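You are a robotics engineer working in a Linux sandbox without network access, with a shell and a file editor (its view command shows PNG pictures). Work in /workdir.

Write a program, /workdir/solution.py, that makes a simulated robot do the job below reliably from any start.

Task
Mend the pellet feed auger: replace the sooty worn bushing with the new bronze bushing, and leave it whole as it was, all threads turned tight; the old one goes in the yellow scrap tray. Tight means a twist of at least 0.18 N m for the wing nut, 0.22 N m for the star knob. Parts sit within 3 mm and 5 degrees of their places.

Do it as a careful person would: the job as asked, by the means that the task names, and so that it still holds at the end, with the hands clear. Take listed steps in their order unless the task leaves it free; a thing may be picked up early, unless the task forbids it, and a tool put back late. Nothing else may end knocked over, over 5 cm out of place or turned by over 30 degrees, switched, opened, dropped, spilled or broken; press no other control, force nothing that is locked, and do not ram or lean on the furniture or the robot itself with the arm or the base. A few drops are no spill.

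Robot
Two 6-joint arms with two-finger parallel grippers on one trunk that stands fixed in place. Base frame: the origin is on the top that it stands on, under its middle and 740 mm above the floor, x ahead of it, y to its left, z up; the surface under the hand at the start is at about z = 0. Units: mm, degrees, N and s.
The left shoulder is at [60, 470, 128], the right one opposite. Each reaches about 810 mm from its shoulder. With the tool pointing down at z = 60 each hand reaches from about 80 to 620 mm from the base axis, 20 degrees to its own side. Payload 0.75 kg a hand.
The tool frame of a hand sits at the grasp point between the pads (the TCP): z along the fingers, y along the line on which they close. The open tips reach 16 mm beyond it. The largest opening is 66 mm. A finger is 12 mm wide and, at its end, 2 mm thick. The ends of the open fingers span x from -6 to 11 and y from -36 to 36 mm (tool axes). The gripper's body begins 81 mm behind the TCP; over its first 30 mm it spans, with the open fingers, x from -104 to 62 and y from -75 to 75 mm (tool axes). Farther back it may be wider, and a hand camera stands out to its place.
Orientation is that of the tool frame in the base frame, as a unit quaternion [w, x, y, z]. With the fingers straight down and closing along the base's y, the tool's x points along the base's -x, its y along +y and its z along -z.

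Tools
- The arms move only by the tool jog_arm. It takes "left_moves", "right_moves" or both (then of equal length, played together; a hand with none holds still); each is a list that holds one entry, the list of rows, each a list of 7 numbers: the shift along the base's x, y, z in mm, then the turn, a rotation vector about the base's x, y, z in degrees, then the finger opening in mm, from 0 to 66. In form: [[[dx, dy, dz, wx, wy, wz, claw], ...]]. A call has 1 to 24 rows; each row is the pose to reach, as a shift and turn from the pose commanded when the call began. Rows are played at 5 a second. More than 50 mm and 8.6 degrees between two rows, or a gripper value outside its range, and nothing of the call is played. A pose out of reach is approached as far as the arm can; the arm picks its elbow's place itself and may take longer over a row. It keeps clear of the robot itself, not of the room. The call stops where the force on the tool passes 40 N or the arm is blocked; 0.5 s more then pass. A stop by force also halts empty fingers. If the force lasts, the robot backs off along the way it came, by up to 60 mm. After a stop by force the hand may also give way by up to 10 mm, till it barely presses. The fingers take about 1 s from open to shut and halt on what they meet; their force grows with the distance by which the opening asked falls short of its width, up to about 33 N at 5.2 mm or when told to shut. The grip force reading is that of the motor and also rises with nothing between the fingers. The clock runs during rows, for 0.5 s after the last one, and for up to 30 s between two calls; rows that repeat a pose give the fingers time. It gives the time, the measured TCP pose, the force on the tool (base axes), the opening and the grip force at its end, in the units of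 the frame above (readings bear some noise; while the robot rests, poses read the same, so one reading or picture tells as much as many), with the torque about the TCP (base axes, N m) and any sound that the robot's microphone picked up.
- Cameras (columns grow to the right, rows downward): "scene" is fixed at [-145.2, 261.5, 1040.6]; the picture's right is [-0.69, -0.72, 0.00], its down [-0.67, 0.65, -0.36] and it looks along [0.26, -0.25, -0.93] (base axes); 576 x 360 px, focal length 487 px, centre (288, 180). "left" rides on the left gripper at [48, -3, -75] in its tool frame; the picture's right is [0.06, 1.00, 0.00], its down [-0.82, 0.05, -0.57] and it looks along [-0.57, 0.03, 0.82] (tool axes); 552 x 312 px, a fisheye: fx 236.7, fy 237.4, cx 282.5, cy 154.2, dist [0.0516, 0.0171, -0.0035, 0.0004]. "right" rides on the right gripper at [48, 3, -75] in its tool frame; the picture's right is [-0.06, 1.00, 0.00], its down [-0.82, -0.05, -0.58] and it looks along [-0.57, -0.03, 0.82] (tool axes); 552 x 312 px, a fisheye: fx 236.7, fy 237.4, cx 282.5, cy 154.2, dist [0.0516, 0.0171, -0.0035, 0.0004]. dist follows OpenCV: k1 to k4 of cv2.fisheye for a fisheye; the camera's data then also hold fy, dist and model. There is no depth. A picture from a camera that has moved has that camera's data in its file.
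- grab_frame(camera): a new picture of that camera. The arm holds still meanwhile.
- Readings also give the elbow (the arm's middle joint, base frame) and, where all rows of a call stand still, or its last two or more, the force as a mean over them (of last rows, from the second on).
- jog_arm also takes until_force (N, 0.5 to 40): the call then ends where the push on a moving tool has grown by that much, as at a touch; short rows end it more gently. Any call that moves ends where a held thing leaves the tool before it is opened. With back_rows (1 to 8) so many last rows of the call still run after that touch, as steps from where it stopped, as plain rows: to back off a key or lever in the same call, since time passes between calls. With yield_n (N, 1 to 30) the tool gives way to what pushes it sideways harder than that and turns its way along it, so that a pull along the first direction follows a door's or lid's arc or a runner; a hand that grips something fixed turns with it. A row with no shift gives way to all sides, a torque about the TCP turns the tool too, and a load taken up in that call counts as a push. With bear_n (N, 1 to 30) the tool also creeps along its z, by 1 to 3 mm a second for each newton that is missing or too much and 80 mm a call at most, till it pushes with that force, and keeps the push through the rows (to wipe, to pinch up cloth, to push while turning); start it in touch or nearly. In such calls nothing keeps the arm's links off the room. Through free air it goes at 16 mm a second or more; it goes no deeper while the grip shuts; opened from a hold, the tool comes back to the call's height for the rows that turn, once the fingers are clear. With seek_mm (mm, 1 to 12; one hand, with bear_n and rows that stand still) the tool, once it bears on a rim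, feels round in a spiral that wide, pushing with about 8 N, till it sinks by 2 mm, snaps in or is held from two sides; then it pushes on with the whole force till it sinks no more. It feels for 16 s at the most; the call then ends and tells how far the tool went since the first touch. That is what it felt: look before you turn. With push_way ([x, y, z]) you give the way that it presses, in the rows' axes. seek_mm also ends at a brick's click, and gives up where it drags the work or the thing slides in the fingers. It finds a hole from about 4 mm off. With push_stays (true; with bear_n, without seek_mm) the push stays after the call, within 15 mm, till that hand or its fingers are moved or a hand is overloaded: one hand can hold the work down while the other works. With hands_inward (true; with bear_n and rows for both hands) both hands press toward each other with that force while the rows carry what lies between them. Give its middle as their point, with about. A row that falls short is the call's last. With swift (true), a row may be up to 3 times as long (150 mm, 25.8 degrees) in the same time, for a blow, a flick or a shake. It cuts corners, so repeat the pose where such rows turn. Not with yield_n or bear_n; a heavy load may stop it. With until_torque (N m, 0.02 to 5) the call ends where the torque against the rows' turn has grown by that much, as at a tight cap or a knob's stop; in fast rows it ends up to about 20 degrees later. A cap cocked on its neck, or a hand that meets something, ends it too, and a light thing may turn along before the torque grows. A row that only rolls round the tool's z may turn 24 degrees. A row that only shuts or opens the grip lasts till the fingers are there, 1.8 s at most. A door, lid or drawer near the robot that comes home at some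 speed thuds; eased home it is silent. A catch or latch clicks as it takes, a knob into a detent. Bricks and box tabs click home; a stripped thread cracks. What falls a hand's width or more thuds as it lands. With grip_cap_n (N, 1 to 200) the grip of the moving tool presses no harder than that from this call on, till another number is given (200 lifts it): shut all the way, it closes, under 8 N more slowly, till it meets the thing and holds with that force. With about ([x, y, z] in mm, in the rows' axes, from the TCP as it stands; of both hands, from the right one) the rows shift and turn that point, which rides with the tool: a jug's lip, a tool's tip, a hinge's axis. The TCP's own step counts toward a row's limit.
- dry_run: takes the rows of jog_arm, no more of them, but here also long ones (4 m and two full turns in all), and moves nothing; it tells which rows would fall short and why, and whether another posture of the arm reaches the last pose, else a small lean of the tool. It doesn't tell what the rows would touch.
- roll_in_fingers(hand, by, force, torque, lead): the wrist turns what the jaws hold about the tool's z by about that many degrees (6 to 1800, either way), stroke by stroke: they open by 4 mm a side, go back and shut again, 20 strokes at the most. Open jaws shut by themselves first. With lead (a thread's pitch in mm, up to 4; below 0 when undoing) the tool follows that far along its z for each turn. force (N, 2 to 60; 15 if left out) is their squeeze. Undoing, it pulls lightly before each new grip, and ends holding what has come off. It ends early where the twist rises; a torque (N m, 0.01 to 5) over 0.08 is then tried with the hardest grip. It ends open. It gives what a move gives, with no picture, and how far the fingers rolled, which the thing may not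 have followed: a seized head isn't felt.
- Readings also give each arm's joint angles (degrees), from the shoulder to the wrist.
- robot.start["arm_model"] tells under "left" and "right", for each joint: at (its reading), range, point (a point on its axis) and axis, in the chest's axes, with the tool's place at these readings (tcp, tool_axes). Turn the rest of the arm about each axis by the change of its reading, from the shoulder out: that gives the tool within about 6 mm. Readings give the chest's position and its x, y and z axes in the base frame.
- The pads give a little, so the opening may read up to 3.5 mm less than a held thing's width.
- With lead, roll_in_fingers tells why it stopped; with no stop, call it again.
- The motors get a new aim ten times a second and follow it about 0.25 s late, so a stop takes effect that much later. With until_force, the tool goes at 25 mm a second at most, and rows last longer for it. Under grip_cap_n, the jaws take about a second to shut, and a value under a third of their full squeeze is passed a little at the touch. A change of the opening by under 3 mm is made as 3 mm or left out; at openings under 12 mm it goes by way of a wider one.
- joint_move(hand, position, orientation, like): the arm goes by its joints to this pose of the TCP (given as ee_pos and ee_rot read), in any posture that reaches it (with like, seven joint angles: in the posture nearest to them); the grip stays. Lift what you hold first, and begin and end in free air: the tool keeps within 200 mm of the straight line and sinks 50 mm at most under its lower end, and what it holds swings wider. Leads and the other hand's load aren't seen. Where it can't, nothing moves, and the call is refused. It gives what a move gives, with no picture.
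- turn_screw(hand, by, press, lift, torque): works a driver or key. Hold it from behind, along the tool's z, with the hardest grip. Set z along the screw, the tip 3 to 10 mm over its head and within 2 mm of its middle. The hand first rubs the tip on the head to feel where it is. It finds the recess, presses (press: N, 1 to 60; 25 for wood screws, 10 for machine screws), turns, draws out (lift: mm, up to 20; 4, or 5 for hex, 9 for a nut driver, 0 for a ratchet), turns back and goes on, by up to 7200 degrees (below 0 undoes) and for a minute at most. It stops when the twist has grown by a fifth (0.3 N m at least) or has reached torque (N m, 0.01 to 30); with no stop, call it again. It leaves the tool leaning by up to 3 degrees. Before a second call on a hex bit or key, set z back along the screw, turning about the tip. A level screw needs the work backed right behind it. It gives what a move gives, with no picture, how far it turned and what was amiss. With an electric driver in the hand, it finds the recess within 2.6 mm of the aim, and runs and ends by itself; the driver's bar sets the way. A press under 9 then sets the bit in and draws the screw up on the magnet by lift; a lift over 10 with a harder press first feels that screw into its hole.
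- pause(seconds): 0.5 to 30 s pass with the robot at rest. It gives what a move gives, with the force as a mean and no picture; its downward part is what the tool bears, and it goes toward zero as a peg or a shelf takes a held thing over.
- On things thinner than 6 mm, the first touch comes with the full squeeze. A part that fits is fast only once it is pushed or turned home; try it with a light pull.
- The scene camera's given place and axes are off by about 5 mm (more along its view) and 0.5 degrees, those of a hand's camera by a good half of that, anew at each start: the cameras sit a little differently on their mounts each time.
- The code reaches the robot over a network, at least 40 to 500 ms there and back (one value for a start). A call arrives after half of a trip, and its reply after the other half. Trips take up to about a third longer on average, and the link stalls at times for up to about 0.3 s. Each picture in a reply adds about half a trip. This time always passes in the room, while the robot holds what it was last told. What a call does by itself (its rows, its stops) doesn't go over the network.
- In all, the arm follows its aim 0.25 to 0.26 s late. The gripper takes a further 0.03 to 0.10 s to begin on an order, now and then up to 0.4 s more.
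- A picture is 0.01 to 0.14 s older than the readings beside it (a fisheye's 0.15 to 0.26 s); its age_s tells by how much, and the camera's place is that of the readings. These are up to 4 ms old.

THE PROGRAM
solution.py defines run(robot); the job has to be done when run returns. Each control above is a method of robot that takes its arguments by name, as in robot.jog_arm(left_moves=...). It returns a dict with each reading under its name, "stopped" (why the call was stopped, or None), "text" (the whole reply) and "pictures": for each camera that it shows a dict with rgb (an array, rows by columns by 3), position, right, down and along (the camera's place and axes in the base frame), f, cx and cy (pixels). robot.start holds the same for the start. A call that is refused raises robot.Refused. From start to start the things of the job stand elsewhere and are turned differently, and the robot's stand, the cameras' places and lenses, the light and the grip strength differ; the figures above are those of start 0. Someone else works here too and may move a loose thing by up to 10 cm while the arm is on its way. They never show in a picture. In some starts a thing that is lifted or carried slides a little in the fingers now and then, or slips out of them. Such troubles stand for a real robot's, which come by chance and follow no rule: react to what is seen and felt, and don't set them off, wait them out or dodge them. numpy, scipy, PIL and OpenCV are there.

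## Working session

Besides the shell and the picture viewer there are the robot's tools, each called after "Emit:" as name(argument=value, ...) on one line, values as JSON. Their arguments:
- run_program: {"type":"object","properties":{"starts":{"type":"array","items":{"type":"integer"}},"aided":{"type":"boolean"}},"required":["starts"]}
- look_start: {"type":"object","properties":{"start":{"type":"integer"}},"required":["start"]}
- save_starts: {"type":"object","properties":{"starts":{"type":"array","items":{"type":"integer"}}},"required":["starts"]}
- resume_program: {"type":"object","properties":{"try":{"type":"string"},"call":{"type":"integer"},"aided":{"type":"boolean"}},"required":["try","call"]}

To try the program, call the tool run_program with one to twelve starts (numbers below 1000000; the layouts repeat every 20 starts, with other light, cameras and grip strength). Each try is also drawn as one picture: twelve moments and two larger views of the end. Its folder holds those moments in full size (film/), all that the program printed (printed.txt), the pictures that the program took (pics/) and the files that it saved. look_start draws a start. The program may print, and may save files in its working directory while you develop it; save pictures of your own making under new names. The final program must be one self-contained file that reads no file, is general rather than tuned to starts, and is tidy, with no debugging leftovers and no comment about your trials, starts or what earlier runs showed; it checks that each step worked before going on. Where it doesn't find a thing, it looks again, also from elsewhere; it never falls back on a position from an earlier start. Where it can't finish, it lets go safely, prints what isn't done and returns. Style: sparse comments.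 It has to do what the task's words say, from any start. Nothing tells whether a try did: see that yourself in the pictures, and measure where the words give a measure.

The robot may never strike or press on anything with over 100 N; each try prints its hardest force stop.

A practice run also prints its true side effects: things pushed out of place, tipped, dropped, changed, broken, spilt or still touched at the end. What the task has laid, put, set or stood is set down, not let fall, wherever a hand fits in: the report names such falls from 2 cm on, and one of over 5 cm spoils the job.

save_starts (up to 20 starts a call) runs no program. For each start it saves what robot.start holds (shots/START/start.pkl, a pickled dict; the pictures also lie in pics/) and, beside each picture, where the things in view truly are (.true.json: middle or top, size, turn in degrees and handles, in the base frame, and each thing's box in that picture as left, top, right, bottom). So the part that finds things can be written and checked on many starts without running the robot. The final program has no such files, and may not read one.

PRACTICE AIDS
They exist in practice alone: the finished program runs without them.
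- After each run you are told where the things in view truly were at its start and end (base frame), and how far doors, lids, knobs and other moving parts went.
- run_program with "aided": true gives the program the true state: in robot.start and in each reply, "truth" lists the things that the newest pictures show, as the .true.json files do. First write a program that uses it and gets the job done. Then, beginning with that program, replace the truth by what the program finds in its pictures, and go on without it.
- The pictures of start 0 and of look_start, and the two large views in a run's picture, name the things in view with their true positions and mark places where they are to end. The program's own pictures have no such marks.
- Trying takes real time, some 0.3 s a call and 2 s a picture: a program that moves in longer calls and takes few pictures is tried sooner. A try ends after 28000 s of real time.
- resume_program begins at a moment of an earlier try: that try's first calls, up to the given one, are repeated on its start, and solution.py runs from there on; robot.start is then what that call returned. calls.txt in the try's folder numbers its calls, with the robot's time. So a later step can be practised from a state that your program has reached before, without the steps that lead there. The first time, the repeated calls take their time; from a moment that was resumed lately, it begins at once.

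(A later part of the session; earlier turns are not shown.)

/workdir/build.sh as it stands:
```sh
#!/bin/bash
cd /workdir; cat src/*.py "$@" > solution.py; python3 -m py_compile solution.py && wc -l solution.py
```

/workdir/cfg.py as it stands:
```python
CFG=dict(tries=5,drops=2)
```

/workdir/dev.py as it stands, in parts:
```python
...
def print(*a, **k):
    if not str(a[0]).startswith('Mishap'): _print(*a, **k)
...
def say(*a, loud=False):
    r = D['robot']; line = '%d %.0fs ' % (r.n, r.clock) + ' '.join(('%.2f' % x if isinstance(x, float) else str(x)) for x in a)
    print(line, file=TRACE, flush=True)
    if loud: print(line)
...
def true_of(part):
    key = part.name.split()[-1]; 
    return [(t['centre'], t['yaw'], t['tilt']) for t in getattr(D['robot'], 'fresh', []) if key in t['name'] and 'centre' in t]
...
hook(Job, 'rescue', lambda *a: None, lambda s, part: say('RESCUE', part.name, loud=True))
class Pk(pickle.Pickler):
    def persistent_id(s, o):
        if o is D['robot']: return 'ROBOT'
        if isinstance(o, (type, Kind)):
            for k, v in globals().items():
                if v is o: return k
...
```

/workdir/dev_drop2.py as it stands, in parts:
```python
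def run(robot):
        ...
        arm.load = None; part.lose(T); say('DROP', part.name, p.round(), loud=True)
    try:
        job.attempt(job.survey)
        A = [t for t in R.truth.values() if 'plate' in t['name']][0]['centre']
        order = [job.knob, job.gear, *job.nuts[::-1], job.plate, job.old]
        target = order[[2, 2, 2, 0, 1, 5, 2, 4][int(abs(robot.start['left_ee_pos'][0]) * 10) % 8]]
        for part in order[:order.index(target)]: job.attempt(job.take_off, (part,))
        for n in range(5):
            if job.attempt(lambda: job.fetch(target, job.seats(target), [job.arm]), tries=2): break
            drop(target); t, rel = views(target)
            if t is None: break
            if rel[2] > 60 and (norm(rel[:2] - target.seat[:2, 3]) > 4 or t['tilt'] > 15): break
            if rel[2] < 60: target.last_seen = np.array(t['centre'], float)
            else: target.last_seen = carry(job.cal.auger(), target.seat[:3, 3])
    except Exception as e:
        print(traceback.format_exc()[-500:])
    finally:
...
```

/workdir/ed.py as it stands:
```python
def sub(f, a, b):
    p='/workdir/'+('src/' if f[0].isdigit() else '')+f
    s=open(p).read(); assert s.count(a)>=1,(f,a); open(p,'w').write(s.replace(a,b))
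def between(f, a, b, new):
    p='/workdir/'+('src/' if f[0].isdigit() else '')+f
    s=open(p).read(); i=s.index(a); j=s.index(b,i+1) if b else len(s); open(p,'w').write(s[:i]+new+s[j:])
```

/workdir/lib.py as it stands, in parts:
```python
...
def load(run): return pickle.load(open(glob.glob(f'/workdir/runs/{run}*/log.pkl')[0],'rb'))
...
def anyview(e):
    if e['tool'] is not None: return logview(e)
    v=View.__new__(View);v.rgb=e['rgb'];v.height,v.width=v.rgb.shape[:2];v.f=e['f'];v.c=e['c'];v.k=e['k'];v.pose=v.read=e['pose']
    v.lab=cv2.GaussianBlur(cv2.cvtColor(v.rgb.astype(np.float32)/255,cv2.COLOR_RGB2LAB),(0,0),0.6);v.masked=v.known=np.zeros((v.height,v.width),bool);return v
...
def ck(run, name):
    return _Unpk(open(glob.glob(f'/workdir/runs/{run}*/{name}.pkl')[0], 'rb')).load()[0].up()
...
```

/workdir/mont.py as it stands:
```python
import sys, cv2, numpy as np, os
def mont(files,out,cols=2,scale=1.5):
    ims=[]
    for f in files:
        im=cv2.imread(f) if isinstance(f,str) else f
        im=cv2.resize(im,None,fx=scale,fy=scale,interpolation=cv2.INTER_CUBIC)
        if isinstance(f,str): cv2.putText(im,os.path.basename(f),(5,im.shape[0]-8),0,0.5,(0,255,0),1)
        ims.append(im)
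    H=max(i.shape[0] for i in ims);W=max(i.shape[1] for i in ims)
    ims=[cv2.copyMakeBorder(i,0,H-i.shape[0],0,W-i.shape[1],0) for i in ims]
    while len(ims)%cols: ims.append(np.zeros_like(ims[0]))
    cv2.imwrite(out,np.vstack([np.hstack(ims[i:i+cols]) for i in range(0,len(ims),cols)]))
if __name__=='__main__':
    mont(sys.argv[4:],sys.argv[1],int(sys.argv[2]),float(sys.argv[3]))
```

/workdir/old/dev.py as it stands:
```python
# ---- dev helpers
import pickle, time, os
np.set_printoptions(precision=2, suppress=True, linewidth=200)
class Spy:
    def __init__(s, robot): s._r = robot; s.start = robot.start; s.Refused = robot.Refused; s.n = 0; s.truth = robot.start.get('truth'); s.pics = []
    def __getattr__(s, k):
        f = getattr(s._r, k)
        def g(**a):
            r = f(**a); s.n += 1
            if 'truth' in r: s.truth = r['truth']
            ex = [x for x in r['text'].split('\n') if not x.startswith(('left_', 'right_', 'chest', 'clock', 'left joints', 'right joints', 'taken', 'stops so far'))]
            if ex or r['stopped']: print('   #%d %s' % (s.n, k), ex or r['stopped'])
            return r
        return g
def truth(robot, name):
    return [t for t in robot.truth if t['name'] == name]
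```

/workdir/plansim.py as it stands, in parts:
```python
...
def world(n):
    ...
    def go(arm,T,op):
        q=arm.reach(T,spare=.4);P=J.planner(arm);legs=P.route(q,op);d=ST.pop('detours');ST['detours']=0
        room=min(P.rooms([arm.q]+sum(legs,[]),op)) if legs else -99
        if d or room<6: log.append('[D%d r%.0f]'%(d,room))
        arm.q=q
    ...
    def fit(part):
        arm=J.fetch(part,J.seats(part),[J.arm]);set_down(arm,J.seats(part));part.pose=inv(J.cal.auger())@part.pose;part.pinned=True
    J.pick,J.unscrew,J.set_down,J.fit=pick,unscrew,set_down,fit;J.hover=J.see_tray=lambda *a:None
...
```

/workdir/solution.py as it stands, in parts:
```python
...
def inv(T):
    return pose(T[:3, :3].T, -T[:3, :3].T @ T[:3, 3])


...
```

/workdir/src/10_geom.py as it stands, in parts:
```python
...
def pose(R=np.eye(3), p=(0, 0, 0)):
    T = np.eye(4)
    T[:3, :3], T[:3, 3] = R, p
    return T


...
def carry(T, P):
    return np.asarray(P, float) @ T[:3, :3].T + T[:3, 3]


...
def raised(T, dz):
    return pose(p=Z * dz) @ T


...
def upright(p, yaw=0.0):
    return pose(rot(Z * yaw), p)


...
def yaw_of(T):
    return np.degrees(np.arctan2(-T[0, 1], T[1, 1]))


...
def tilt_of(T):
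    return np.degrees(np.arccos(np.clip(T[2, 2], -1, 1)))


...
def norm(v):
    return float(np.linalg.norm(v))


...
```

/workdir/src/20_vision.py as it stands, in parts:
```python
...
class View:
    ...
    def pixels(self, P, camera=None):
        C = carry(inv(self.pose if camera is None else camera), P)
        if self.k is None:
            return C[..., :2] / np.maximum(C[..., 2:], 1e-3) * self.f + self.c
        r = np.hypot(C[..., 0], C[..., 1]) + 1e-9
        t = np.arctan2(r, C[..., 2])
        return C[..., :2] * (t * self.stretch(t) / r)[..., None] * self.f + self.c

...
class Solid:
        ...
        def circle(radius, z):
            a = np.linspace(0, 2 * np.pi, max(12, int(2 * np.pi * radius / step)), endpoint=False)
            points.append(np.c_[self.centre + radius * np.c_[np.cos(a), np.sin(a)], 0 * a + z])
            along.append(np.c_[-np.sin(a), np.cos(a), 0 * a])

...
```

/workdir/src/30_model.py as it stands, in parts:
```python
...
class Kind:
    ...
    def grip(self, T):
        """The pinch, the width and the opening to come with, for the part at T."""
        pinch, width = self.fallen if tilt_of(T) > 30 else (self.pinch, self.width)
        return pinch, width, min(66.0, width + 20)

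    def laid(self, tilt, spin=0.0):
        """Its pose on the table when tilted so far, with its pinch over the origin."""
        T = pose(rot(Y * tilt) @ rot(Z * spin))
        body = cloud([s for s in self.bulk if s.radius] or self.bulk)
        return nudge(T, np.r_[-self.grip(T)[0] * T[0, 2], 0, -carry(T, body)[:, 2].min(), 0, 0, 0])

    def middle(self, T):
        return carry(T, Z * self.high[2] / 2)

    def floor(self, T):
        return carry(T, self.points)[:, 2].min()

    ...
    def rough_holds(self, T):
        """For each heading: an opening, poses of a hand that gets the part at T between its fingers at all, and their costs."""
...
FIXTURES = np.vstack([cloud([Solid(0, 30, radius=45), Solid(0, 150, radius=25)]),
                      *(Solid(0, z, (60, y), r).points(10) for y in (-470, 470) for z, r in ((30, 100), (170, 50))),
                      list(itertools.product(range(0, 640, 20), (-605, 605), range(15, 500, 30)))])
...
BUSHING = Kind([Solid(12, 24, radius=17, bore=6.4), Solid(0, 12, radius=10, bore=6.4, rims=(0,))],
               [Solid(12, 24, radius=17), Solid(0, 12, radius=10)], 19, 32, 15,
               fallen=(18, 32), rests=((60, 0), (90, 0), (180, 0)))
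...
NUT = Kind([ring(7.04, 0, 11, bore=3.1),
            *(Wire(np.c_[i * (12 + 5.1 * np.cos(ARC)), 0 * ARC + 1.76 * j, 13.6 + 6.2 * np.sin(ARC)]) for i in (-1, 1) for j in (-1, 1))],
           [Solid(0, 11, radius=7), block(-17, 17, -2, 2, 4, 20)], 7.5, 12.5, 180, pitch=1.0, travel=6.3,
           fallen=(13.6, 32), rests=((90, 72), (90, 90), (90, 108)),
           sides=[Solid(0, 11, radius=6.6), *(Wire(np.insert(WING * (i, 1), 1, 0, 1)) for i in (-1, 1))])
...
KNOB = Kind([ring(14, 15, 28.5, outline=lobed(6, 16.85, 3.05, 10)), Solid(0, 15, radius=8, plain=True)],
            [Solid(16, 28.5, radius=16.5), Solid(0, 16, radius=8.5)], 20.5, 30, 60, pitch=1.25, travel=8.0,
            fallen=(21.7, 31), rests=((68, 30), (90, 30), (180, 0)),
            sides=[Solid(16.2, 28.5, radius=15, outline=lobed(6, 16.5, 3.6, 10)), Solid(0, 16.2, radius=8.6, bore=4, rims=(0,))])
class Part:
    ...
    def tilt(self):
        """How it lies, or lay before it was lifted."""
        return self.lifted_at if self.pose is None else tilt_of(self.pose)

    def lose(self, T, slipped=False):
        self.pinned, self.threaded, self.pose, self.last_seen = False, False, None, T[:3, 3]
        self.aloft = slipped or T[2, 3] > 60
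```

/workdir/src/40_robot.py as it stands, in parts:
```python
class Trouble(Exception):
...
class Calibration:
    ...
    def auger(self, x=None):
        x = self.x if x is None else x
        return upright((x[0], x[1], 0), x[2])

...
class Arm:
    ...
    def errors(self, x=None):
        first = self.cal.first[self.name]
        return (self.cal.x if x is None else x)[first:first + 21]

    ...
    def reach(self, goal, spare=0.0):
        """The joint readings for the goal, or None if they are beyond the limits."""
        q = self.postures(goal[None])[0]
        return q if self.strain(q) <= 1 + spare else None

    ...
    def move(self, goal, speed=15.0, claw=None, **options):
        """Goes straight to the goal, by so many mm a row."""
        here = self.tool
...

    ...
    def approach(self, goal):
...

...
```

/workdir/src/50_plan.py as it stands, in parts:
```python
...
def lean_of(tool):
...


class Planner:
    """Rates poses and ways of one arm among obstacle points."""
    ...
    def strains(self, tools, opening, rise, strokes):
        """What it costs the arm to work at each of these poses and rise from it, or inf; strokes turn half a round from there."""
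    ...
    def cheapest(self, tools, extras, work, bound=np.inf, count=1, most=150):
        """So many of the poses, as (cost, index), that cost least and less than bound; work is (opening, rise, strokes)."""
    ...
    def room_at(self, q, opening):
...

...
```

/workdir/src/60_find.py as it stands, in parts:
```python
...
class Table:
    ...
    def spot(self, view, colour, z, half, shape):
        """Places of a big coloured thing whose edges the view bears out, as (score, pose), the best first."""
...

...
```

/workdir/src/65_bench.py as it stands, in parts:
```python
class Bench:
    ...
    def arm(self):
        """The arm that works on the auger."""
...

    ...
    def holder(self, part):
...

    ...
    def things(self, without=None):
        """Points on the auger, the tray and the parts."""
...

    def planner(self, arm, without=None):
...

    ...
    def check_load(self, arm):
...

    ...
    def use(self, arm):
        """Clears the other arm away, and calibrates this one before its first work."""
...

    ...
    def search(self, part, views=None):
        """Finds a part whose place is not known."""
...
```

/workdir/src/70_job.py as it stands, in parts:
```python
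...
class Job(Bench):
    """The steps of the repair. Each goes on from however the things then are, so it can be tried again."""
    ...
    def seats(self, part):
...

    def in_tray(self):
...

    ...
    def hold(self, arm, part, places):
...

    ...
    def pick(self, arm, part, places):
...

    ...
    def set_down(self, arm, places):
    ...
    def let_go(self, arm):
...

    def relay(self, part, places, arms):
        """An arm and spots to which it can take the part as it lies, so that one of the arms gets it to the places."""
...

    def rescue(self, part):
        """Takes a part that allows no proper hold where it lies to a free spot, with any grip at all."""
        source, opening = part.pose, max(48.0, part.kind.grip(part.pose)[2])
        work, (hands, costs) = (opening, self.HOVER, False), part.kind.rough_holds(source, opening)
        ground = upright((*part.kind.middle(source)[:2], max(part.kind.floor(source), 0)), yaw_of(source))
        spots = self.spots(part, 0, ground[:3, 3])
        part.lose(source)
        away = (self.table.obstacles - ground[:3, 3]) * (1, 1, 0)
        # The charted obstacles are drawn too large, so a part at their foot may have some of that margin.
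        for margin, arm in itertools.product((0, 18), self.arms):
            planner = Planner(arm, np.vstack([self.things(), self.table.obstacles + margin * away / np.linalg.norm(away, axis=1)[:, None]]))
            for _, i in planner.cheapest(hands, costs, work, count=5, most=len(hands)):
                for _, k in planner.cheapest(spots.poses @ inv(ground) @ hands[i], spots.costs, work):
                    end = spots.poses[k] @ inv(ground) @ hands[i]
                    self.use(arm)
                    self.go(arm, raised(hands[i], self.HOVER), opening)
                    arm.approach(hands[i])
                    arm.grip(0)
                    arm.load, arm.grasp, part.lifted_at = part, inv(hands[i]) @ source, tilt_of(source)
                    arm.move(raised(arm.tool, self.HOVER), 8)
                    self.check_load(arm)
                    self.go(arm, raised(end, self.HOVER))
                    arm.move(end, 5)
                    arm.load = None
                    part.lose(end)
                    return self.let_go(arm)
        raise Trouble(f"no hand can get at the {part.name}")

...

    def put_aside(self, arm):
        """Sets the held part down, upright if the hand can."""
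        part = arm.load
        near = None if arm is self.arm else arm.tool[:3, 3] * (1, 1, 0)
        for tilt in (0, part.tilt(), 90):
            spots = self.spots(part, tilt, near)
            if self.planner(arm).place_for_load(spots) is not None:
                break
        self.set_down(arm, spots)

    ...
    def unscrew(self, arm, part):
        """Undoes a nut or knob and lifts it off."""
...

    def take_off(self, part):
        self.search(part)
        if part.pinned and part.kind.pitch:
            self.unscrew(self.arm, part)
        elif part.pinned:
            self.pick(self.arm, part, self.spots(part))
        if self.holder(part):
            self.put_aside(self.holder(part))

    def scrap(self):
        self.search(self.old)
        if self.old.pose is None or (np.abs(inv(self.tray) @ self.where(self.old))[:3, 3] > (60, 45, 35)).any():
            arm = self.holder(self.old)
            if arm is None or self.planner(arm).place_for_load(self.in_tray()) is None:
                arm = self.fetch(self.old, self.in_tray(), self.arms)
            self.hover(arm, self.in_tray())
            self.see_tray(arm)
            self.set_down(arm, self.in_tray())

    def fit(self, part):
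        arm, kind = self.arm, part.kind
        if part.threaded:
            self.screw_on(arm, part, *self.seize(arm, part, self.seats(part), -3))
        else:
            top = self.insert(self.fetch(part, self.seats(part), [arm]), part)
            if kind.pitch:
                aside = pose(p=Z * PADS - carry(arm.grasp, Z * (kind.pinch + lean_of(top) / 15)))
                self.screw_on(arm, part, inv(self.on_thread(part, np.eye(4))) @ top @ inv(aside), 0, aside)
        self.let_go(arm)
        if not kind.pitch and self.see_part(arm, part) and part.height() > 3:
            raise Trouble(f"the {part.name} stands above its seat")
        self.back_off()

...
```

```bash
cd /workdir && grep -n "RESCUE\|MISHAP" runs/053_start173/trace.txt | head -3; awk '$1>=205 && $1<=232' runs/053_start173/trace.txt | grep -v "  mv" | cut -c1-170 | sed 's/  */ /g'; cat > a.py <<'EOF'
from lib import *
import time
job=ck('053_start173','mis_26');part=job.nuts[1];job.table.within=job.table.bare
print(job.arm.errors())
seat=job.cal.auger()@part.seat;planner=job.planner(job.arm,part)
for lean in range(-42,43,6):
    holds=NUT.holds(seat,5,lean,0,0)
    r=planner.cheapest(seat@holds,0,(32.5,35,True),count=100)
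    if r: print(lean,[(round(yaw_of(seat@holds[i])),round(c,1)) for c,i in r])
EOF
python3 a.py
```

```text
221:242 439s RESCUE second wing nut
243:265 501s RESCUE second wing nut
261:284 551s RESCUE second wing nut
207 383s ! jog_arm ['heard: thud']
208 385s DROP second wing nut [-65. 0. 136.]
212 389s pic 26 auger True 0.94 365 corr [ 0.1 -0.2 0.1 0. 0. -0.1] at [287.7 86.4 215.4] y-107 t20
215 394s pic 27 auger True 0.74 483 corr [-0.1 0.1 -0.2 0. -0. -0. ] at [291.7 115.9 215.1] y-27 t4
218 398s pic 28 auger True 0.93 377 corr [ 0. 0.1 0. 0. -0. -0. ] at [306.5 134.7 214.5] y53 t20
223 404s blobs second wing nut [29] [ 388. -144.] [ 324. -252.] [ 256. -276.] [ 120. -364.] [464. -36.]
227 415s pic 30 auger True 0.80 500 corr [ 3.8 -6.1 -1.8 -2.3 -0.9 1.6] at [256.2 21.7 254.6] y65 t24
230 418s pic 31 auger True 0.82 467 corr [ 1. 0.2 -0.1 0. -0. 0. ] at [264.4 41. 219.7] y69 t25
[ 0.16  0.05 -0.04 -1.47 -1.94  3.67 -0.58  0.66  1.47 -0.13  0.19  0.05 -0.05 -0.03  1.03 -0.01  0.07 -0.05  0.03 -0.01 -0.02]
-42 [(-20, np.float64(2.5)), (-25, np.float64(2.7)), (50, np.float64(2.7)), (45, np.float64(3.2)), (55, np.float64(3.2)), (-15, np.float64(3.2)), (40, np.float64(4.1))]
-36 [(45, np.float64(2.3)), (50, np.float64(2.3)), (-15, np.float64(2.3)), (40, np.float64(2.3)), (-20, np.float64(2.5)), (55, np.float64(2.6)), (-10, np.float64(2.6)), (35, np.float64(2.6)), (30, np.float64(2.7)), (60, np.float64(3.1)), (10, np.float64(3.1)), (25, np.float64(3.1)), (5, np.float64(3.1)), (0, np.float64(3.2)), (20, np.float64(3.4)), (15, np.float64(3.4))]
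-30 [(25, np.float64(2.1)), (45, np.float64(2.1)), (50, np.float64(2.1)), (30, np.float64(2.2)), (20, np.float64(2.4)), (-15, np.float64(2.4)), (55, np.float64(2.4)), (40, np.float64(2.5)), (15, np.float64(2.5)), (35, np.float64(2.5)), (10, np.float64(2.5)), (5, np.float64(2.6)), (60, np.float64(2.6)), (65, np.float64(2.6)), (-20, np.float64(2.7)), (0, np.float64(2.7)), (-10, np.float64(2.7)), (-5, np.float64(2.7)), (70, np.float64(3.1))]
-24 [(10, np.float64(2.1)), (30, np.float64(2.2)), (0, np.float64(2.2)), (50, np.float64(2.2)), (-5, np.float64(2.3)), (25, np.float64(2.3)), (45, np.float64(2.3)), (5, np.float64(2.3)), (-10, np.float64(2.3)), (-15, np.float64(2.3)), (-20, np.float64(2.3)), (65, np.float64(2.3)), (70, np.float64(2.4)), (15, np.float64(2.4)), (35, np.float64(2.5)), (55, np.float64(2.5)), (40, np.float64(2.6)), (20, np.float64(2.6)), (60, np.float64(2.6)), (75, np.float64(2.8)), (80, np.float64(3.0)), (85, np.float64(3.4))]
-18 [(-50, np.float64(1.7)), (0, np.float64(1.8)), (-5, np.float64(1.8)), (-10, np.float64(1.9)), (-15, np.float64(1.9)), (-20, np.float64(1.9)), (5, np.float64(1.9)), (90, np.float64(2.0)), (85, np.float64(2.0)), (80, np.float64(2.0)), (10, np.float64(2.0)), (75, np.float64(2.0)), (15, np.float64(2.1)), (70, np.float64(2.1)), (20, np.float64(2.1)), (65, np.float64(2.2)), (95, np.float64(2.2)), (25, np.float64(2.2)), (60, np.float64(2.2)), (30, np.float64(2.2)), (100, np.float64(2.2)), (105, np.float64(2.2)), (55, np.float64(2.3)), (35, np.float64(2.3)), (50, np.float64(2.3)), (40, np.float64(2.3)), (45, np.float64(2.3)), (110, np.float64(2.5))]
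-12 [(-45, np.float64(1.5)), (-20, np.float64(1.5)), (-15, np.float64(1.5)), (-10, np.float64(1.5)), (-5, np.float64(1.5)), (-40, np.float64(1.5)), (0, np.float64(1.5)), (5, np.float64(1.5)), (10, np.float64(1.6)), (15, np.float64(1.6)), (75, np.float64(1.6)), (80, np.float64(1.7)), (85, np.float64(1.7)), (90, np.float64(1.7)), (95, np.float64(1.7)), (70, np.float64(1.7)), (20, np.float64(1.7)), (100, np.float64(1.7)), (65, np.float64(1.7)), (25, np.float64(1.7)), (60, np.float64(1.8)), (30, np.float64(1.8)), (55, np.float64(1.8)), (35, np.float64(1.8)), (50, np.float64(1.8)), (40, np.float64(1.8)), (45, np.float64(1.8)), (105, np.float64(1.9)), (110, np.float64(2.3)), (-25, np.float64(2.5))]
-6 [(-35, np.float64(1.4)), (-45, np.float64(1.4)), (-40, np.float64(1.4)), (-20, np.float64(1.5)), (-15, np.float64(1.5)), (-10, np.float64(1.5)), (-5, np.float64(1.5)), (10, np.float64(1.5)), (0, np.float64(1.5)), (5, np.float64(1.5)), (15, np.float64(1.5)), (20, np.float64(1.5)), (25, np.float64(1.5)), (30, np.float64(1.5)), (35, np.float64(1.5)), (40, np.float64(1.6)), (55, np.float64(1.6)), (45, np.float64(1.6)), (50, np.float64(1.6)), (60, np.float64(1.6)), (65, np.float64(1.6)), (70, np.float64(1.6)), (75, np.float64(1.6)), (80, np.float64(1.6)), (85, np.float64(1.6)), (100, np.float64(1.7)), (90, np.float64(1.7)), (95, np.float64(1.7)), (-30, np.float64(1.8)), (105, np.float64(1.8)), (-25, np.float64(2.1)), (110, np.float64(2.3))]
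0 [(-45, np.float64(1.1)), (-40, np.float64(1.1)), (-35, np.float64(1.1)), (-30, np.float64(1.1)), (-25, np.float64(1.1)), (-20, np.float64(1.2)), (-15, np.float64(1.2)), (-10, np.float64(1.2)), (-5, np.float64(1.2)), (0, np.float64(1.2)), (5, np.float64(1.2)), (10, np.float64(1.2)), (15, np.float64(1.2)), (20, np.float64(1.2)), (25, np.float64(1.2)), (30, np.float64(1.2)), (35, np.float64(1.2)), (40, np.float64(1.3)), (45, np.float64(1.3)), (50, np.float64(1.3)), (55, np.float64(1.3)), (60, np.float64(1.3)), (65, np.float64(1.3)), (70, np.float64(1.3)), (75, np.float64(1.3)), (80, np.float64(1.3)), (85, np.float64(1.3)), (90, np.float64(1.3)), (95, np.float64(1.3)), (100, np.float64(1.4)), (105, np.float64(1.5)), (110, np.float64(2.0))]
6 [(-35, np.float64(1.4)), (-45, np.float64(1.4)), (-40, np.float64(1.4)), (-25, np.float64(1.4)), (-20, np.float64(1.4)), (-30, np.float64(1.5)), (-15, np.float64(1.5)), (-10, np.float64(1.5)), (-5, np.float64(1.5)), (10, np.float64(1.5)), (0, np.float64(1.5)), (5, np.float64(1.5)), (15, np.float64(1.5)), (20, np.float64(1.5)), (35, np.float64(1.5)), (40, np.float64(1.6)), (55, np.float64(1.6)), (45, np.float64(1.6)), (50, np.float64(1.6)), (60, np.float64(1.6)), (65, np.float64(1.6)), (70, np.float64(1.6)), (75, np.float64(1.6)), (80, np.float64(1.6)), (85, np.float64(1.6)), (100, np.float64(1.6)), (90, np.float64(1.6)), (95, np.float64(1.7)), (105, np.float64(1.7)), (30, np.float64(1.8)), (25, np.float64(2.2)), (110, np.float64(2.2))]
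12 [(-40, np.float64(1.5)), (-35, np.float64(1.5)), (-25, np.float64(1.5)), (-45, np.float64(1.5)), (-30, np.float64(1.5)), (-10, np.float64(1.5)), (10, np.float64(1.6)), (5, np.float64(1.6)), (70, np.float64(1.6)), (75, np.float64(1.6)), (40, np.float64(1.6)), (85, np.float64(1.7)), (60, np.float64(1.7)), (90, np.float64(1.7)), (95, np.float64(1.7)), (105, np.float64(1.7)), (-20, np.float64(1.7)), (55, np.float64(1.7)), (-5, np.float64(1.7)), (45, np.float64(1.7)), (80, np.float64(1.8)), (100, np.float64(1.8)), (-15, np.float64(1.8)), (20, np.float64(1.8)), (50, np.float64(1.8)), (65, np.float64(1.8)), (0, np.float64(1.9)), (15, np.float64(2.0)), (110, np.float64(2.1)), (25, np.float64(2.6))]
18 [(10, np.float64(1.6)), (5, np.float64(1.6)), (-15, np.float64(1.6)), (-5, np.float64(1.6)), (-25, np.float64(1.6)), (-10, np.float64(1.7)), (-30, np.float64(1.7)), (20, np.float64(1.7)), (55, np.float64(1.8)), (15, np.float64(1.8)), (50, np.float64(1.8)), (-20, np.float64(1.9)), (0, np.float64(1.9)), (-40, np.float64(1.9)), (-45, np.float64(1.9)), (-35, np.float64(1.9)), (65, np.float64(2.4)), (110, np.float64(3.0))]
24 [(-5, np.float64(1.7)), (15, np.float64(1.7)), (5, np.float64(1.7)), (10, np.float64(1.7)), (20, np.float64(1.8)), (-10, np.float64(1.8)), (0, np.float64(1.8)), (-15, np.float64(2.0)), (-20, np.float64(2.4)), (-25, np.float64(2.7))]
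30 [(20, np.float64(1.9)), (15, np.float64(1.9)), (10, np.float64(1.9)), (5, np.float64(1.9)), (0, np.float64(2.0)), (-5, np.float64(2.3)), (-10, np.float64(2.6))]
36 [(20, np.float64(2.1)), (15, np.float64(2.2)), (10, np.float64(2.2)), (5, np.float64(2.3)), (0, np.float64(2.7)), (-5, np.float64(3.5))]
42 [(20, np.float64(2.5)), (15, np.float64(2.5)), (10, np.float64(2.5)), (25, np.float64(2.7)), (5, np.float64(3.0)), (0, np.float64(3.9))]
```

```bash
cd /workdir && cat > a.py <<'EOF'
from lib import *
L=load('053_start173')
for i in (28,29,30,31,33,35,45): print(i,L[i]['arm'],L[i]['auger'][:2,3],round(yaw_of(L[i]['auger']),2))
EOF
python3 a.py
```

```text
28 left [293.03 112.3 ] 90.09
29 left [293.03 112.3 ] 90.09
30 right [286.8  108.14] 89.16
31 right [287.51 108.51] 89.28
33 right [288.28 108.51] 89.41
35 right [288.28 108.51] 89.41
45 left [288.28 108.51] 89.41
```

```bash
cd /workdir && cat > a.py <<'EOF'
from ed import *
between('70_job.py','    def rescue(self, part):','    def put_aside(',
'''    def rough_way(self, part):
        """An arm, an opening and two poses of its hand: one that gets at the part as it lies, one that sets it on a free spot."""
        ground = upright((*part.kind.middle(part.pose)[:2], max(part.kind.floor(part.pose), 0)), yaw_of(part.pose))
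        spots, holds = self.spots(part, 0, np.array([230.0, 0, 0])), list(part.kind.rough_holds(part.pose))
        away = (self.table.obstacles - ground[:3, 3]) * (1, 1, 0)
        away /= np.linalg.norm(away, axis=1)[:, None]
        # The charted obstacles are drawn too large, so a part at their foot may have some of that margin.
        for margin, arm in itertools.product((0, 18, 36), self.arms):
            planner = Planner(arm, np.vstack([self.things(part), self.table.obstacles + margin * away]))
            options = [(cost, opening, hands[i]) for opening, hands, costs in holds
                       for cost, i in planner.cheapest(hands, costs, (opening, self.HOVER, False), most=len(hands))]
            for _, opening, hand in sorted(options, key=lambda option: option[0]):
                ends = spots.poses @ inv(ground) @ hand
                for _, k in planner.cheapest(ends, spots.costs, (opening, self.HOVER, False)):
                    return arm, opening, hand, ends[k]
        part.lose(part.pose)
        raise Trouble(f"no hand can get at the {part.name}")

    def rescue(self, part):
        """Takes a part that allows no proper hold where it lies to a free spot, with any grip at all."""
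        source, (arm, opening, hand, end) = part.pose, self.rough_way(part)
        if not arm.calibrated:
            self.use(arm)
            return part.lose(source)
        self.use(arm)
        self.go(arm, raised(hand, self.HOVER), opening)
        part.lose(source)
        arm.approach(hand)
        arm.grip(0)
        arm.load, arm.grasp, part.lifted_at = part, inv(hand) @ source, tilt_of(source)
        arm.move(raised(arm.tool, self.HOVER), 8)
        self.check_load(arm)
        self.go(arm, raised(end, self.HOVER))
        arm.move(end, 5)
        arm.load = None
        part.lose(end)
        self.let_go(arm)

    def locate(self, part):
        """Finds the part; one that has fallen on top of the auger is brought down to the table."""
        for _ in range(3):
            self.search(part)
            if part.pose is None or part.pinned or part.kind.floor(part.pose) < 40:
                return
            if part.tilt() < 8 and self.hold(self.arm, part, self.spots(part)) is not None:
                self.pick(self.arm, part, self.spots(part))
                self.put_aside(self.arm)
            else:
                self.rescue(part)
        raise Trouble(f"the {part.name} stays on the auger")

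    def fetch(self, part, wanted, arms):
        """Gets the part into one of these arms' hands so that it can go to one of the places wanted(); rights it on the way."""
        self.locate(part)
        if part.pinned and part.kind.pitch:
            self.unscrew(self.arm, part)
        if self.holder(part):
            self.put_aside(self.holder(part))
        for _ in range(8):
            self.locate(part)
            places = wanted()
            goals, hands = places, arms
            if part.tilt() > tilt_of(places.poses[0]) + 30:
                goals, hands = self.spots(part, 90 * (part.tilt() > 150), part.pose[:3, 3]), self.arms
            arm = next((arm for arm in hands if self.hold(arm, part, goals) is not None), None)
            if arm is None:
                arm, goals = self.relay(part, goals, hands)
            if arm is None and part.pinned:
                raise Trouble(f"no way to grip the {part.name}")
            if arm is None:
                self.rescue(part)
                continue
            self.pick(arm, part, goals)
            if goals is places:
                return arm
            self.set_down(arm, goals)
        raise Trouble(f"the {part.name} cannot be set upright")

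''')
sub('70_job.py','''    def take_off(self, part):
        self.search(part)''','''    def take_off(self, part):
        self.locate(part)''')
sub('70_job.py','self.fetch(self.old, self.in_tray(), self.arms)','self.fetch(self.old, self.in_tray, self.arms)')
sub('70_job.py','self.fetch(part, self.seats(part), [arm])','self.fetch(part, lambda: self.seats(part), [arm])')
sub('plansim.py','J.fetch(part,J.seats(part),[J.arm])','J.fetch(part,lambda:J.seats(part),[J.arm])')
sub('dev_drop2.py','job.fetch(target, job.seats(target), [job.arm])','job.fetch(target, lambda: job.seats(target), [job.arm])')
EOF
python3 a.py; cat > a.py <<'EOF'
from lib import *
import time
def desc(W): return '%s y%.0f lean%.0f'%(W[:3,3].round(),yaw_of(W),lean_of(W))
for run,first,name,T in (('171',37,'old',upright((292,109,0))@BUSHING.laid(180)),('180',18,'knob',upright((229,86,0),40)@KNOB.laid(68,30)),('180',18,'knob',upright((229,86,0),130)@KNOB.laid(68,30)),*(('175',34,'plate',upright((90,322,0),y)) for y in (0,45,90,135))):
    job=ck('053_start'+run,'mis_%d'%first);job.table.within=job.table.bare;part=getattr(job,name);part.pose=T;t=time.time()
    try: arm,op,h,e=job.rough_way(part);print(run,arm.name,op,desc(h),desc(e),round(job.planner(arm,part).room_at(arm.reach(h),op)),'%.0fs'%(time.time()-t))
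    except Trouble as e: print(run,e)
EOF
python3 a.py
```

```text
171 no hand can get at the worn bushing
180 no hand can get at the star knob
180 no hand can get at the star knob
175 left 58 [150. 322.  18.] y-0 lean24 [132. 270.  18.] y30 lean24 2 1s
175 no hand can get at the retainer plate
175 left 66.0 [ 91. 345.  18.] y-75 lean24 [399. 317.  18.] y105 lean24 2 1s
175 left 58 [112. 300.  20.] y135 lean12 [320.  30.  20.] y-90 lean12 4 1s
```

```bash
cd /workdir && cat > a.py <<'EOF'
from lib import *
ims=[]
for run,first,name,T in (('171',37,'old',upright((292,109,0))@BUSHING.laid(180)),('180',18,'knob',upright((229,86,0),40)@KNOB.laid(68,30))):
    job=ck('053_start'+run,'mis_%d'%first);job.table.within=job.table.bare;part=getattr(job,name);part.pose=T;L=load('053_start'+run)
    t=[t for e in L for t in e['truth'] or [] if 'leaf' in t['name']][0];print({k:v for k,v in t.items() if k!='box'})
    P=Planner(job.arm,job.things(part))
    print(sorted((round(c,1),op,round(yaw_of(h[i])),round(lean_of(h[i]))) for op,h,cs in part.kind.rough_holds(T) for c,i in P.cheapest(h,cs,(op,35,False),most=len(h)))[:6])
    O=job.table.obstacles;O=O[np.linalg.norm(O[:,:2]-T[:2,3],axis=1)<200]
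    for e in (L[0],L[first],L[first+2]):
        v=anyview(e);im=v.rgb[:,:,::-1].copy()
        for p in v.pixels(O[O[:,2]<30]*(1,1,0)): cv2.circle(im,tuple(p.astype(int)),1,(0,255,0),-1)
        cv2.circle(im,tuple(v.pixels(T[:3,3]).astype(int)),3,(255,0,0),-1)
        ims.append(cv2.resize(im,(480,280)))
cv2.imwrite('/tmp/m.png',np.vstack([np.hstack(ims[:3]),np.hstack(ims[3:])]))
EOF
python3 a.py | sed 's/np.float64//g'
```

```text
{'name': 'leaflet', 'centre': [448.0, 233.0, 133.0], 'size': [420.0, 193.0, 265.0], 'yaw': -106.0, 'tilt': 0, 'foot_top_z': [0.0, 265.0]}
[((2.2), 52, 0, 12), ((2.6), 52, -15, 24), ((2.6), 52, 15, 24), ((2.6), 52, 180, 12), ((2.8), 52, -165, 24), ((2.8), 52, -150, 24)]
{'name': 'leaflet', 'centre': [380.0, 165.0, 133.0], 'size': [420.0, 193.0, 265.0], 'yaw': -102.0, 'tilt': 0, 'foot_top_z': [0.0, 265.0]}
[((3.4), 53, 17, 24), ((3.7), 53, -163, 36), ((3.9), 52, 32, 24), ((4.0), 52, -148, 36), ((4.3), 55, -178, 36), ((4.5), 52, -133, 36)]
```

View /tmp/m.png

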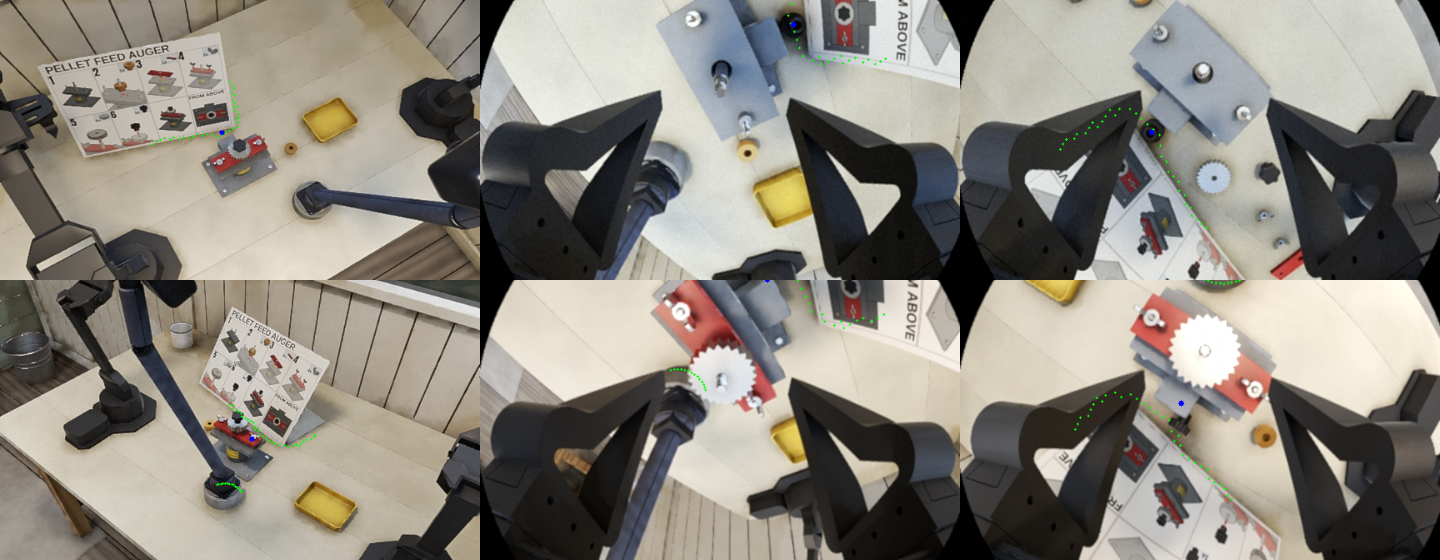

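```bash
cd /workdir && cat > a.py <<'EOF'
from ed import *
sub('70_job.py','''        away = (self.table.obstacles - ground[:3, 3]) * (1, 1, 0)
        away /= np.linalg.norm(away, axis=1)[:, None]
''','''        offsets = (self.table.obstacles - ground[:3, 3]) * (1, 1, 0)
        away = np.exp(-np.linalg.norm(offsets, axis=1) / 40) @ offsets
''')
sub('70_job.py','''np.vstack([self.things(part), self.table.obstacles + margin * away]))''','''np.vstack([self.things(part), FIXTURES, self.table.obstacles + margin * away / norm(away)]))''')
sub('70_job.py','(0, 18, 36)','(0, 15, 28, 40)')
EOF
python3 a.py; cat > a.py <<'EOF'
from lib import *
import time
def desc(W): return '%s y%.0f lean%.0f'%(W[:3,3].round(),yaw_of(W),lean_of(W))
for run,first,name,T in (('171',37,'old',upright((292,109,0))@BUSHING.laid(180)),*(('180',18,'knob',upright((229,86,0),y)@KNOB.laid(68,30)) for y in (40,130,220,310)),*(('175',34,'plate',upright((90,322,0),y)) for y in (30,45,60))):
    job=ck('053_start'+run,'mis_%d'%first);job.table.within=job.table.bare;part=getattr(job,name);part.pose=T;t=time.time()
    try: arm,op,h,e=job.rough_way(part);print(run,arm.name,op,desc(h),desc(e),round(job.planner(arm,part).room_at(arm.reach(h),op)),'%.0fs'%(time.time()-t))
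    except Trouble as e: print(run,e)
EOF
python3 a.py
```

```text
171 no hand can get at the worn bushing
180 no hand can get at the star knob
180 no hand can get at the star knob
180 left 56 [236.  97.  23.] y-93 lean37 [ 257. -154.   23.] y-55 lean37 -18 10s
180 left 55 [228.  98.  26.] y-98 lean39 [ 258. -173.   26.] y-60 lean39 -23 13s
175 no hand can get at the retainer plate
175 no hand can get at the retainer plate
175 no hand can get at the retainer plate
```

```bash
cd /workdir && sed -i 's/(0, 15, 28, 40)/(0, 15, 30, 45, 60)/' src/70_job.py && python3 a.py; cat > t12.py <<'EOF'
from lib import *
job=ck('053_start175','mis_34');part=job.plate;part.pose=T=upright((90,322,0),45)
for arm in job.arms:
    P=Planner(arm,np.vstack([job.things(part),FIXTURES]))
    for op,h,cs in part.kind.rough_holds(T):
        s=P.strains(h,op,35,False);print(arm.name,op,round(yaw_of(h[0])),np.isfinite(s).sum(),len(h),len(P.cheapest(h,cs,(op,35,False),most=len(h))))
EOF
python3 t12.py
```

```text
171 left 52 [294. 112.  27.] y-177 lean20 [297. -98.  27.] y-87 lean20 -28 19s
180 left 53 [228.  89.  19.] y-118 lean48 [ 279. -211.   19.] y-80 lean48 -31 17s
180 left 55 [237.  85.  27.] y-157 lean29 [ 257. -155.   27.] y-89 lean29 -31 17s
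180 left 56 [236.  97.  23.] y-93 lean37 [ 257. -154.   23.] y-55 lean37 -18 10s
180 left 55 [228.  98.  26.] y-98 lean39 [ 258. -173.   26.] y-60 lean39 -23 13s
175 no hand can get at the retainer plate
175 no hand can get at the retainer plate
175 no hand can get at the retainer plate
left 58 45 0 35 0
left 66.0 60 0 35 0
left 66.0 -150 0 35 0
left 58 -135 0 35 0
left 66.0 -120 0 35 0
left 66.0 30 0 35 0
right 58 45 0 35 0
right 66.0 60 0 35 0
right 66.0 -150 0 35 0
right 58 -135 0 35 0
right 66.0 -120 0 35 0
right 66.0 30 0 35 0
```

```bash
cd /workdir && cat > a.py <<'EOF'
from ed import *
sub('dev.py',"class Pk(pickle.Pickler):","""_on_auger = Job.on_auger
def on_auger(s, part):
    for T, share in _on_auger(s, part):
        say('  perch', part.name, float(share), T is not None and (carry(inv(s.cal.auger()), part.kind.middle(T)).round(), round(tilt_of(T))), true_of(part)); yield T, share
Job.on_auger = on_auger
class Pk(pickle.Pickler):""")
EOF
python3 a.py; (timeout 570 python3 plansim.py 80 81 82 83 84 85 86 87 88 89 > /tmp/o1.txt 2>&1 &); timeout 560 python3 plansim.py 90 91 92 93 94 95 96 97 98 99 > /tmp/o2.txt 2>&1; sleep 8; cat /tmp/o1.txt /tmp/o2.txt | cut -c1-260
```

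```text
80 90s -15/-12>180,300; 45/-12>80,260; 15/-12>240,360; -15/-6>260,460; [D1 r10] -90/0c-6a0 [D1 r10]>380,500; [D1 r6] 90/-42 [D1 r6]>136,-214; 75/-12; -0/0c-6a0 [D1 r6]; [D1 r6] 30/-6 [D1 r10]; [D1 r10] -120/-18; -15/-12; -90/-12;
81 26s 136/18>140,-280; -44/-18>220,-340; 136/12>220,-240; 166/18>300,-280; -89/-30c-6a0>300,-400; 16/-42>109,170; 90/-18; 60/-30c-6a0; 30/18; 60/12; 45/-18; 180/18;
82 26s -46/-0>320,300; -46/-0>220,300; -46/-0>340,380; -31/-0>400,320; -91/-0a0>300,460; 14/-24>273,-147; -30/-6; -0/-0a0; -90/-0; -30/-0; -75/-0; -30/-0;
83 26s -45/-0>320,300; -60/-0>220,300; -45/-0>280,380; -45/-0>380,360; -90/-0a0>300,460; 15/-24>274,-143; 165/-0; -0/-0a0; 30/-0; -30/-0; 0/-0; -30/-0;
84 39s -45/-0>280,300; -60/-0>180,280; -45/-0>260,380; -15/-0>280,480; -90/-12a0>160,-20; -120/-24>285,-147; -75/-0; -30/-12a0; -120/-0; -90/-0; -60/-0; -150/-0;
85 25s -29/-0>320,300; -59/-0>320,400; -44/-0>240,320; -29/-0>180,260; -89/-0a0>320,500; -59/-0>238,-56; -135/12; -0/-0a0; -120/-0; -60/-0; 0/-0; -30/-0;
86 28s -30/-0>280,300; -60/-0>280,400; -45/-0>200,280; -30/-0>360,460; -90/-0a0>140,180; -120/-24>286,-144; -165/6; -90/-0a0; -0/-0; -0/-0; -30/-0; -0/-0;
87 27s -45/-0>300,300; -45/-0>320,400; -30/-0>220,280; -30/-0>160,220; -90/-0a0>320,500; -60/-6>196,-78; -165/-6; -0/-0a0; -120/-0; -0/-0; -15/-0; -0/-0;
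88 28s -61/-0>220,280; -61/-0>280,360; -46/-0>320,260; -46/-0>300,460; -91/-6a0>100,260; -91/-24>179,-155; -75/-0; 30/-6a0; -0/-0; -90/-0; -30/-0; -30/-0;
89 34s -60/-0>220,280; -60/-0>280,360; -60/-0>300,260; -30/-0>320,180; -90/-0a0>300,460; -45/-24>177,-157; 60/-12 [D1 r10]; -0/-0a0; -90/-0; -30/-0; -30/-0; -30/-0;
90 27s -45/-0>340,240; -60/-0>240,240; 90/-12>400,180; -45/-0>420,260; -90/-0a0>320,340; 0/24>154,-152; -15/-0; -0/-0a0; -30/-0; 30/-12; -60/-0; -30/-0;
91 73s -60/-0>220,280; -75/-0>280,360; -60/-0>140,260; [D1 r11] -45/-0 [D1 r10]>300,460; -90/12a0>300,-100; -90/-24>180,-171; -15/-12; -60/12a0; -90/-0; 90/-0 [D1 r11]; [D1 r10] -15/-0; -30/-0;
92 53s 16/-12>180,300; 46/-12>80,280; 1/-18>200,240; 1/-6>280,500; 91/-12c6a0>420,520; -104/42 [D1 r11]>132,-203; 90/-12; -0/-12c6a0 [D1 r12]; [D1 r11] -0/-6; 180/-18; -30/-12; -90/-12;
93 25s -45/-0>320,300; -45/-0>380,380; -45/-0>240,320; -30/-0>280,400; -90/-0a0>160,260; 15/-24>284,-138; -0/-6; -90/-0a0; -30/-0; -60/-0; -15/-0; -30/-0;
94 34s -46/-0>260,240; -61/-0>260,340; -61/-0>180,260; -46/-0>360,360; -91/-0a0>300,440; -91/18>165,-123; -95/30; -0/-0a0; -0/-0; -60/-0; -30/-0; -30/-0;
95 24s -59/-0>240,300; -74/-0>300,380; -59/-0>320,280; -29/-0>340,200; -89/-0a0>400,360; -59/-18>192,-140; -75/-0; -90/-0a0; -90/-0; -30/-0; -15/-0; -30/-0;
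96 31s -30/-0>280,300; -60/-0>300,400; -45/-0>200,280; -30/-0>380,460; -90/-0a0>140,180; -120/-24>285,-139; -15/-24; -90/-0a0; -0/-0; -0/-0; -30/-0; -0/-0;
97 43s -45/-0>220,280; -60/-0>280,400; -60/-0>360,460; -30/-0>120,260; -90/-0a0>460,460; -90/-24>179,-165; -160/-24 [D0 r6]; [D0 r-0] -60/-0a0; 120/-0; -0/-0; 30/-0; -0/-0;
98 25s -45/-0>320,300; -45/-0>320,400; -45/-0>240,320; -30/-0>400,340; -90/-0a0>160,260; -15/-24>283,-143; -60/-0; -90/-0a0; 60/-0; -60/-0; -15/-0; -30/-0;
99 60s -61/-0>220,280; -61/-0>280,360; -61/-0>300,260; -31/-0>140,260; [D1 r13] -91/-0a0 [D1 r13]>300,460; -46/-24>171,-160; -105/-0; -0/-0a0; 90/-0 [D1 r13]; [D1 r13] -30/-0; -30/-0; -30/-0;
```

```bash
cd /workdir && echo "CFG=dict(tries=5,drops=2)" > cfg.py && ./build.sh dev.py
```

```text
2195 solution.py
```

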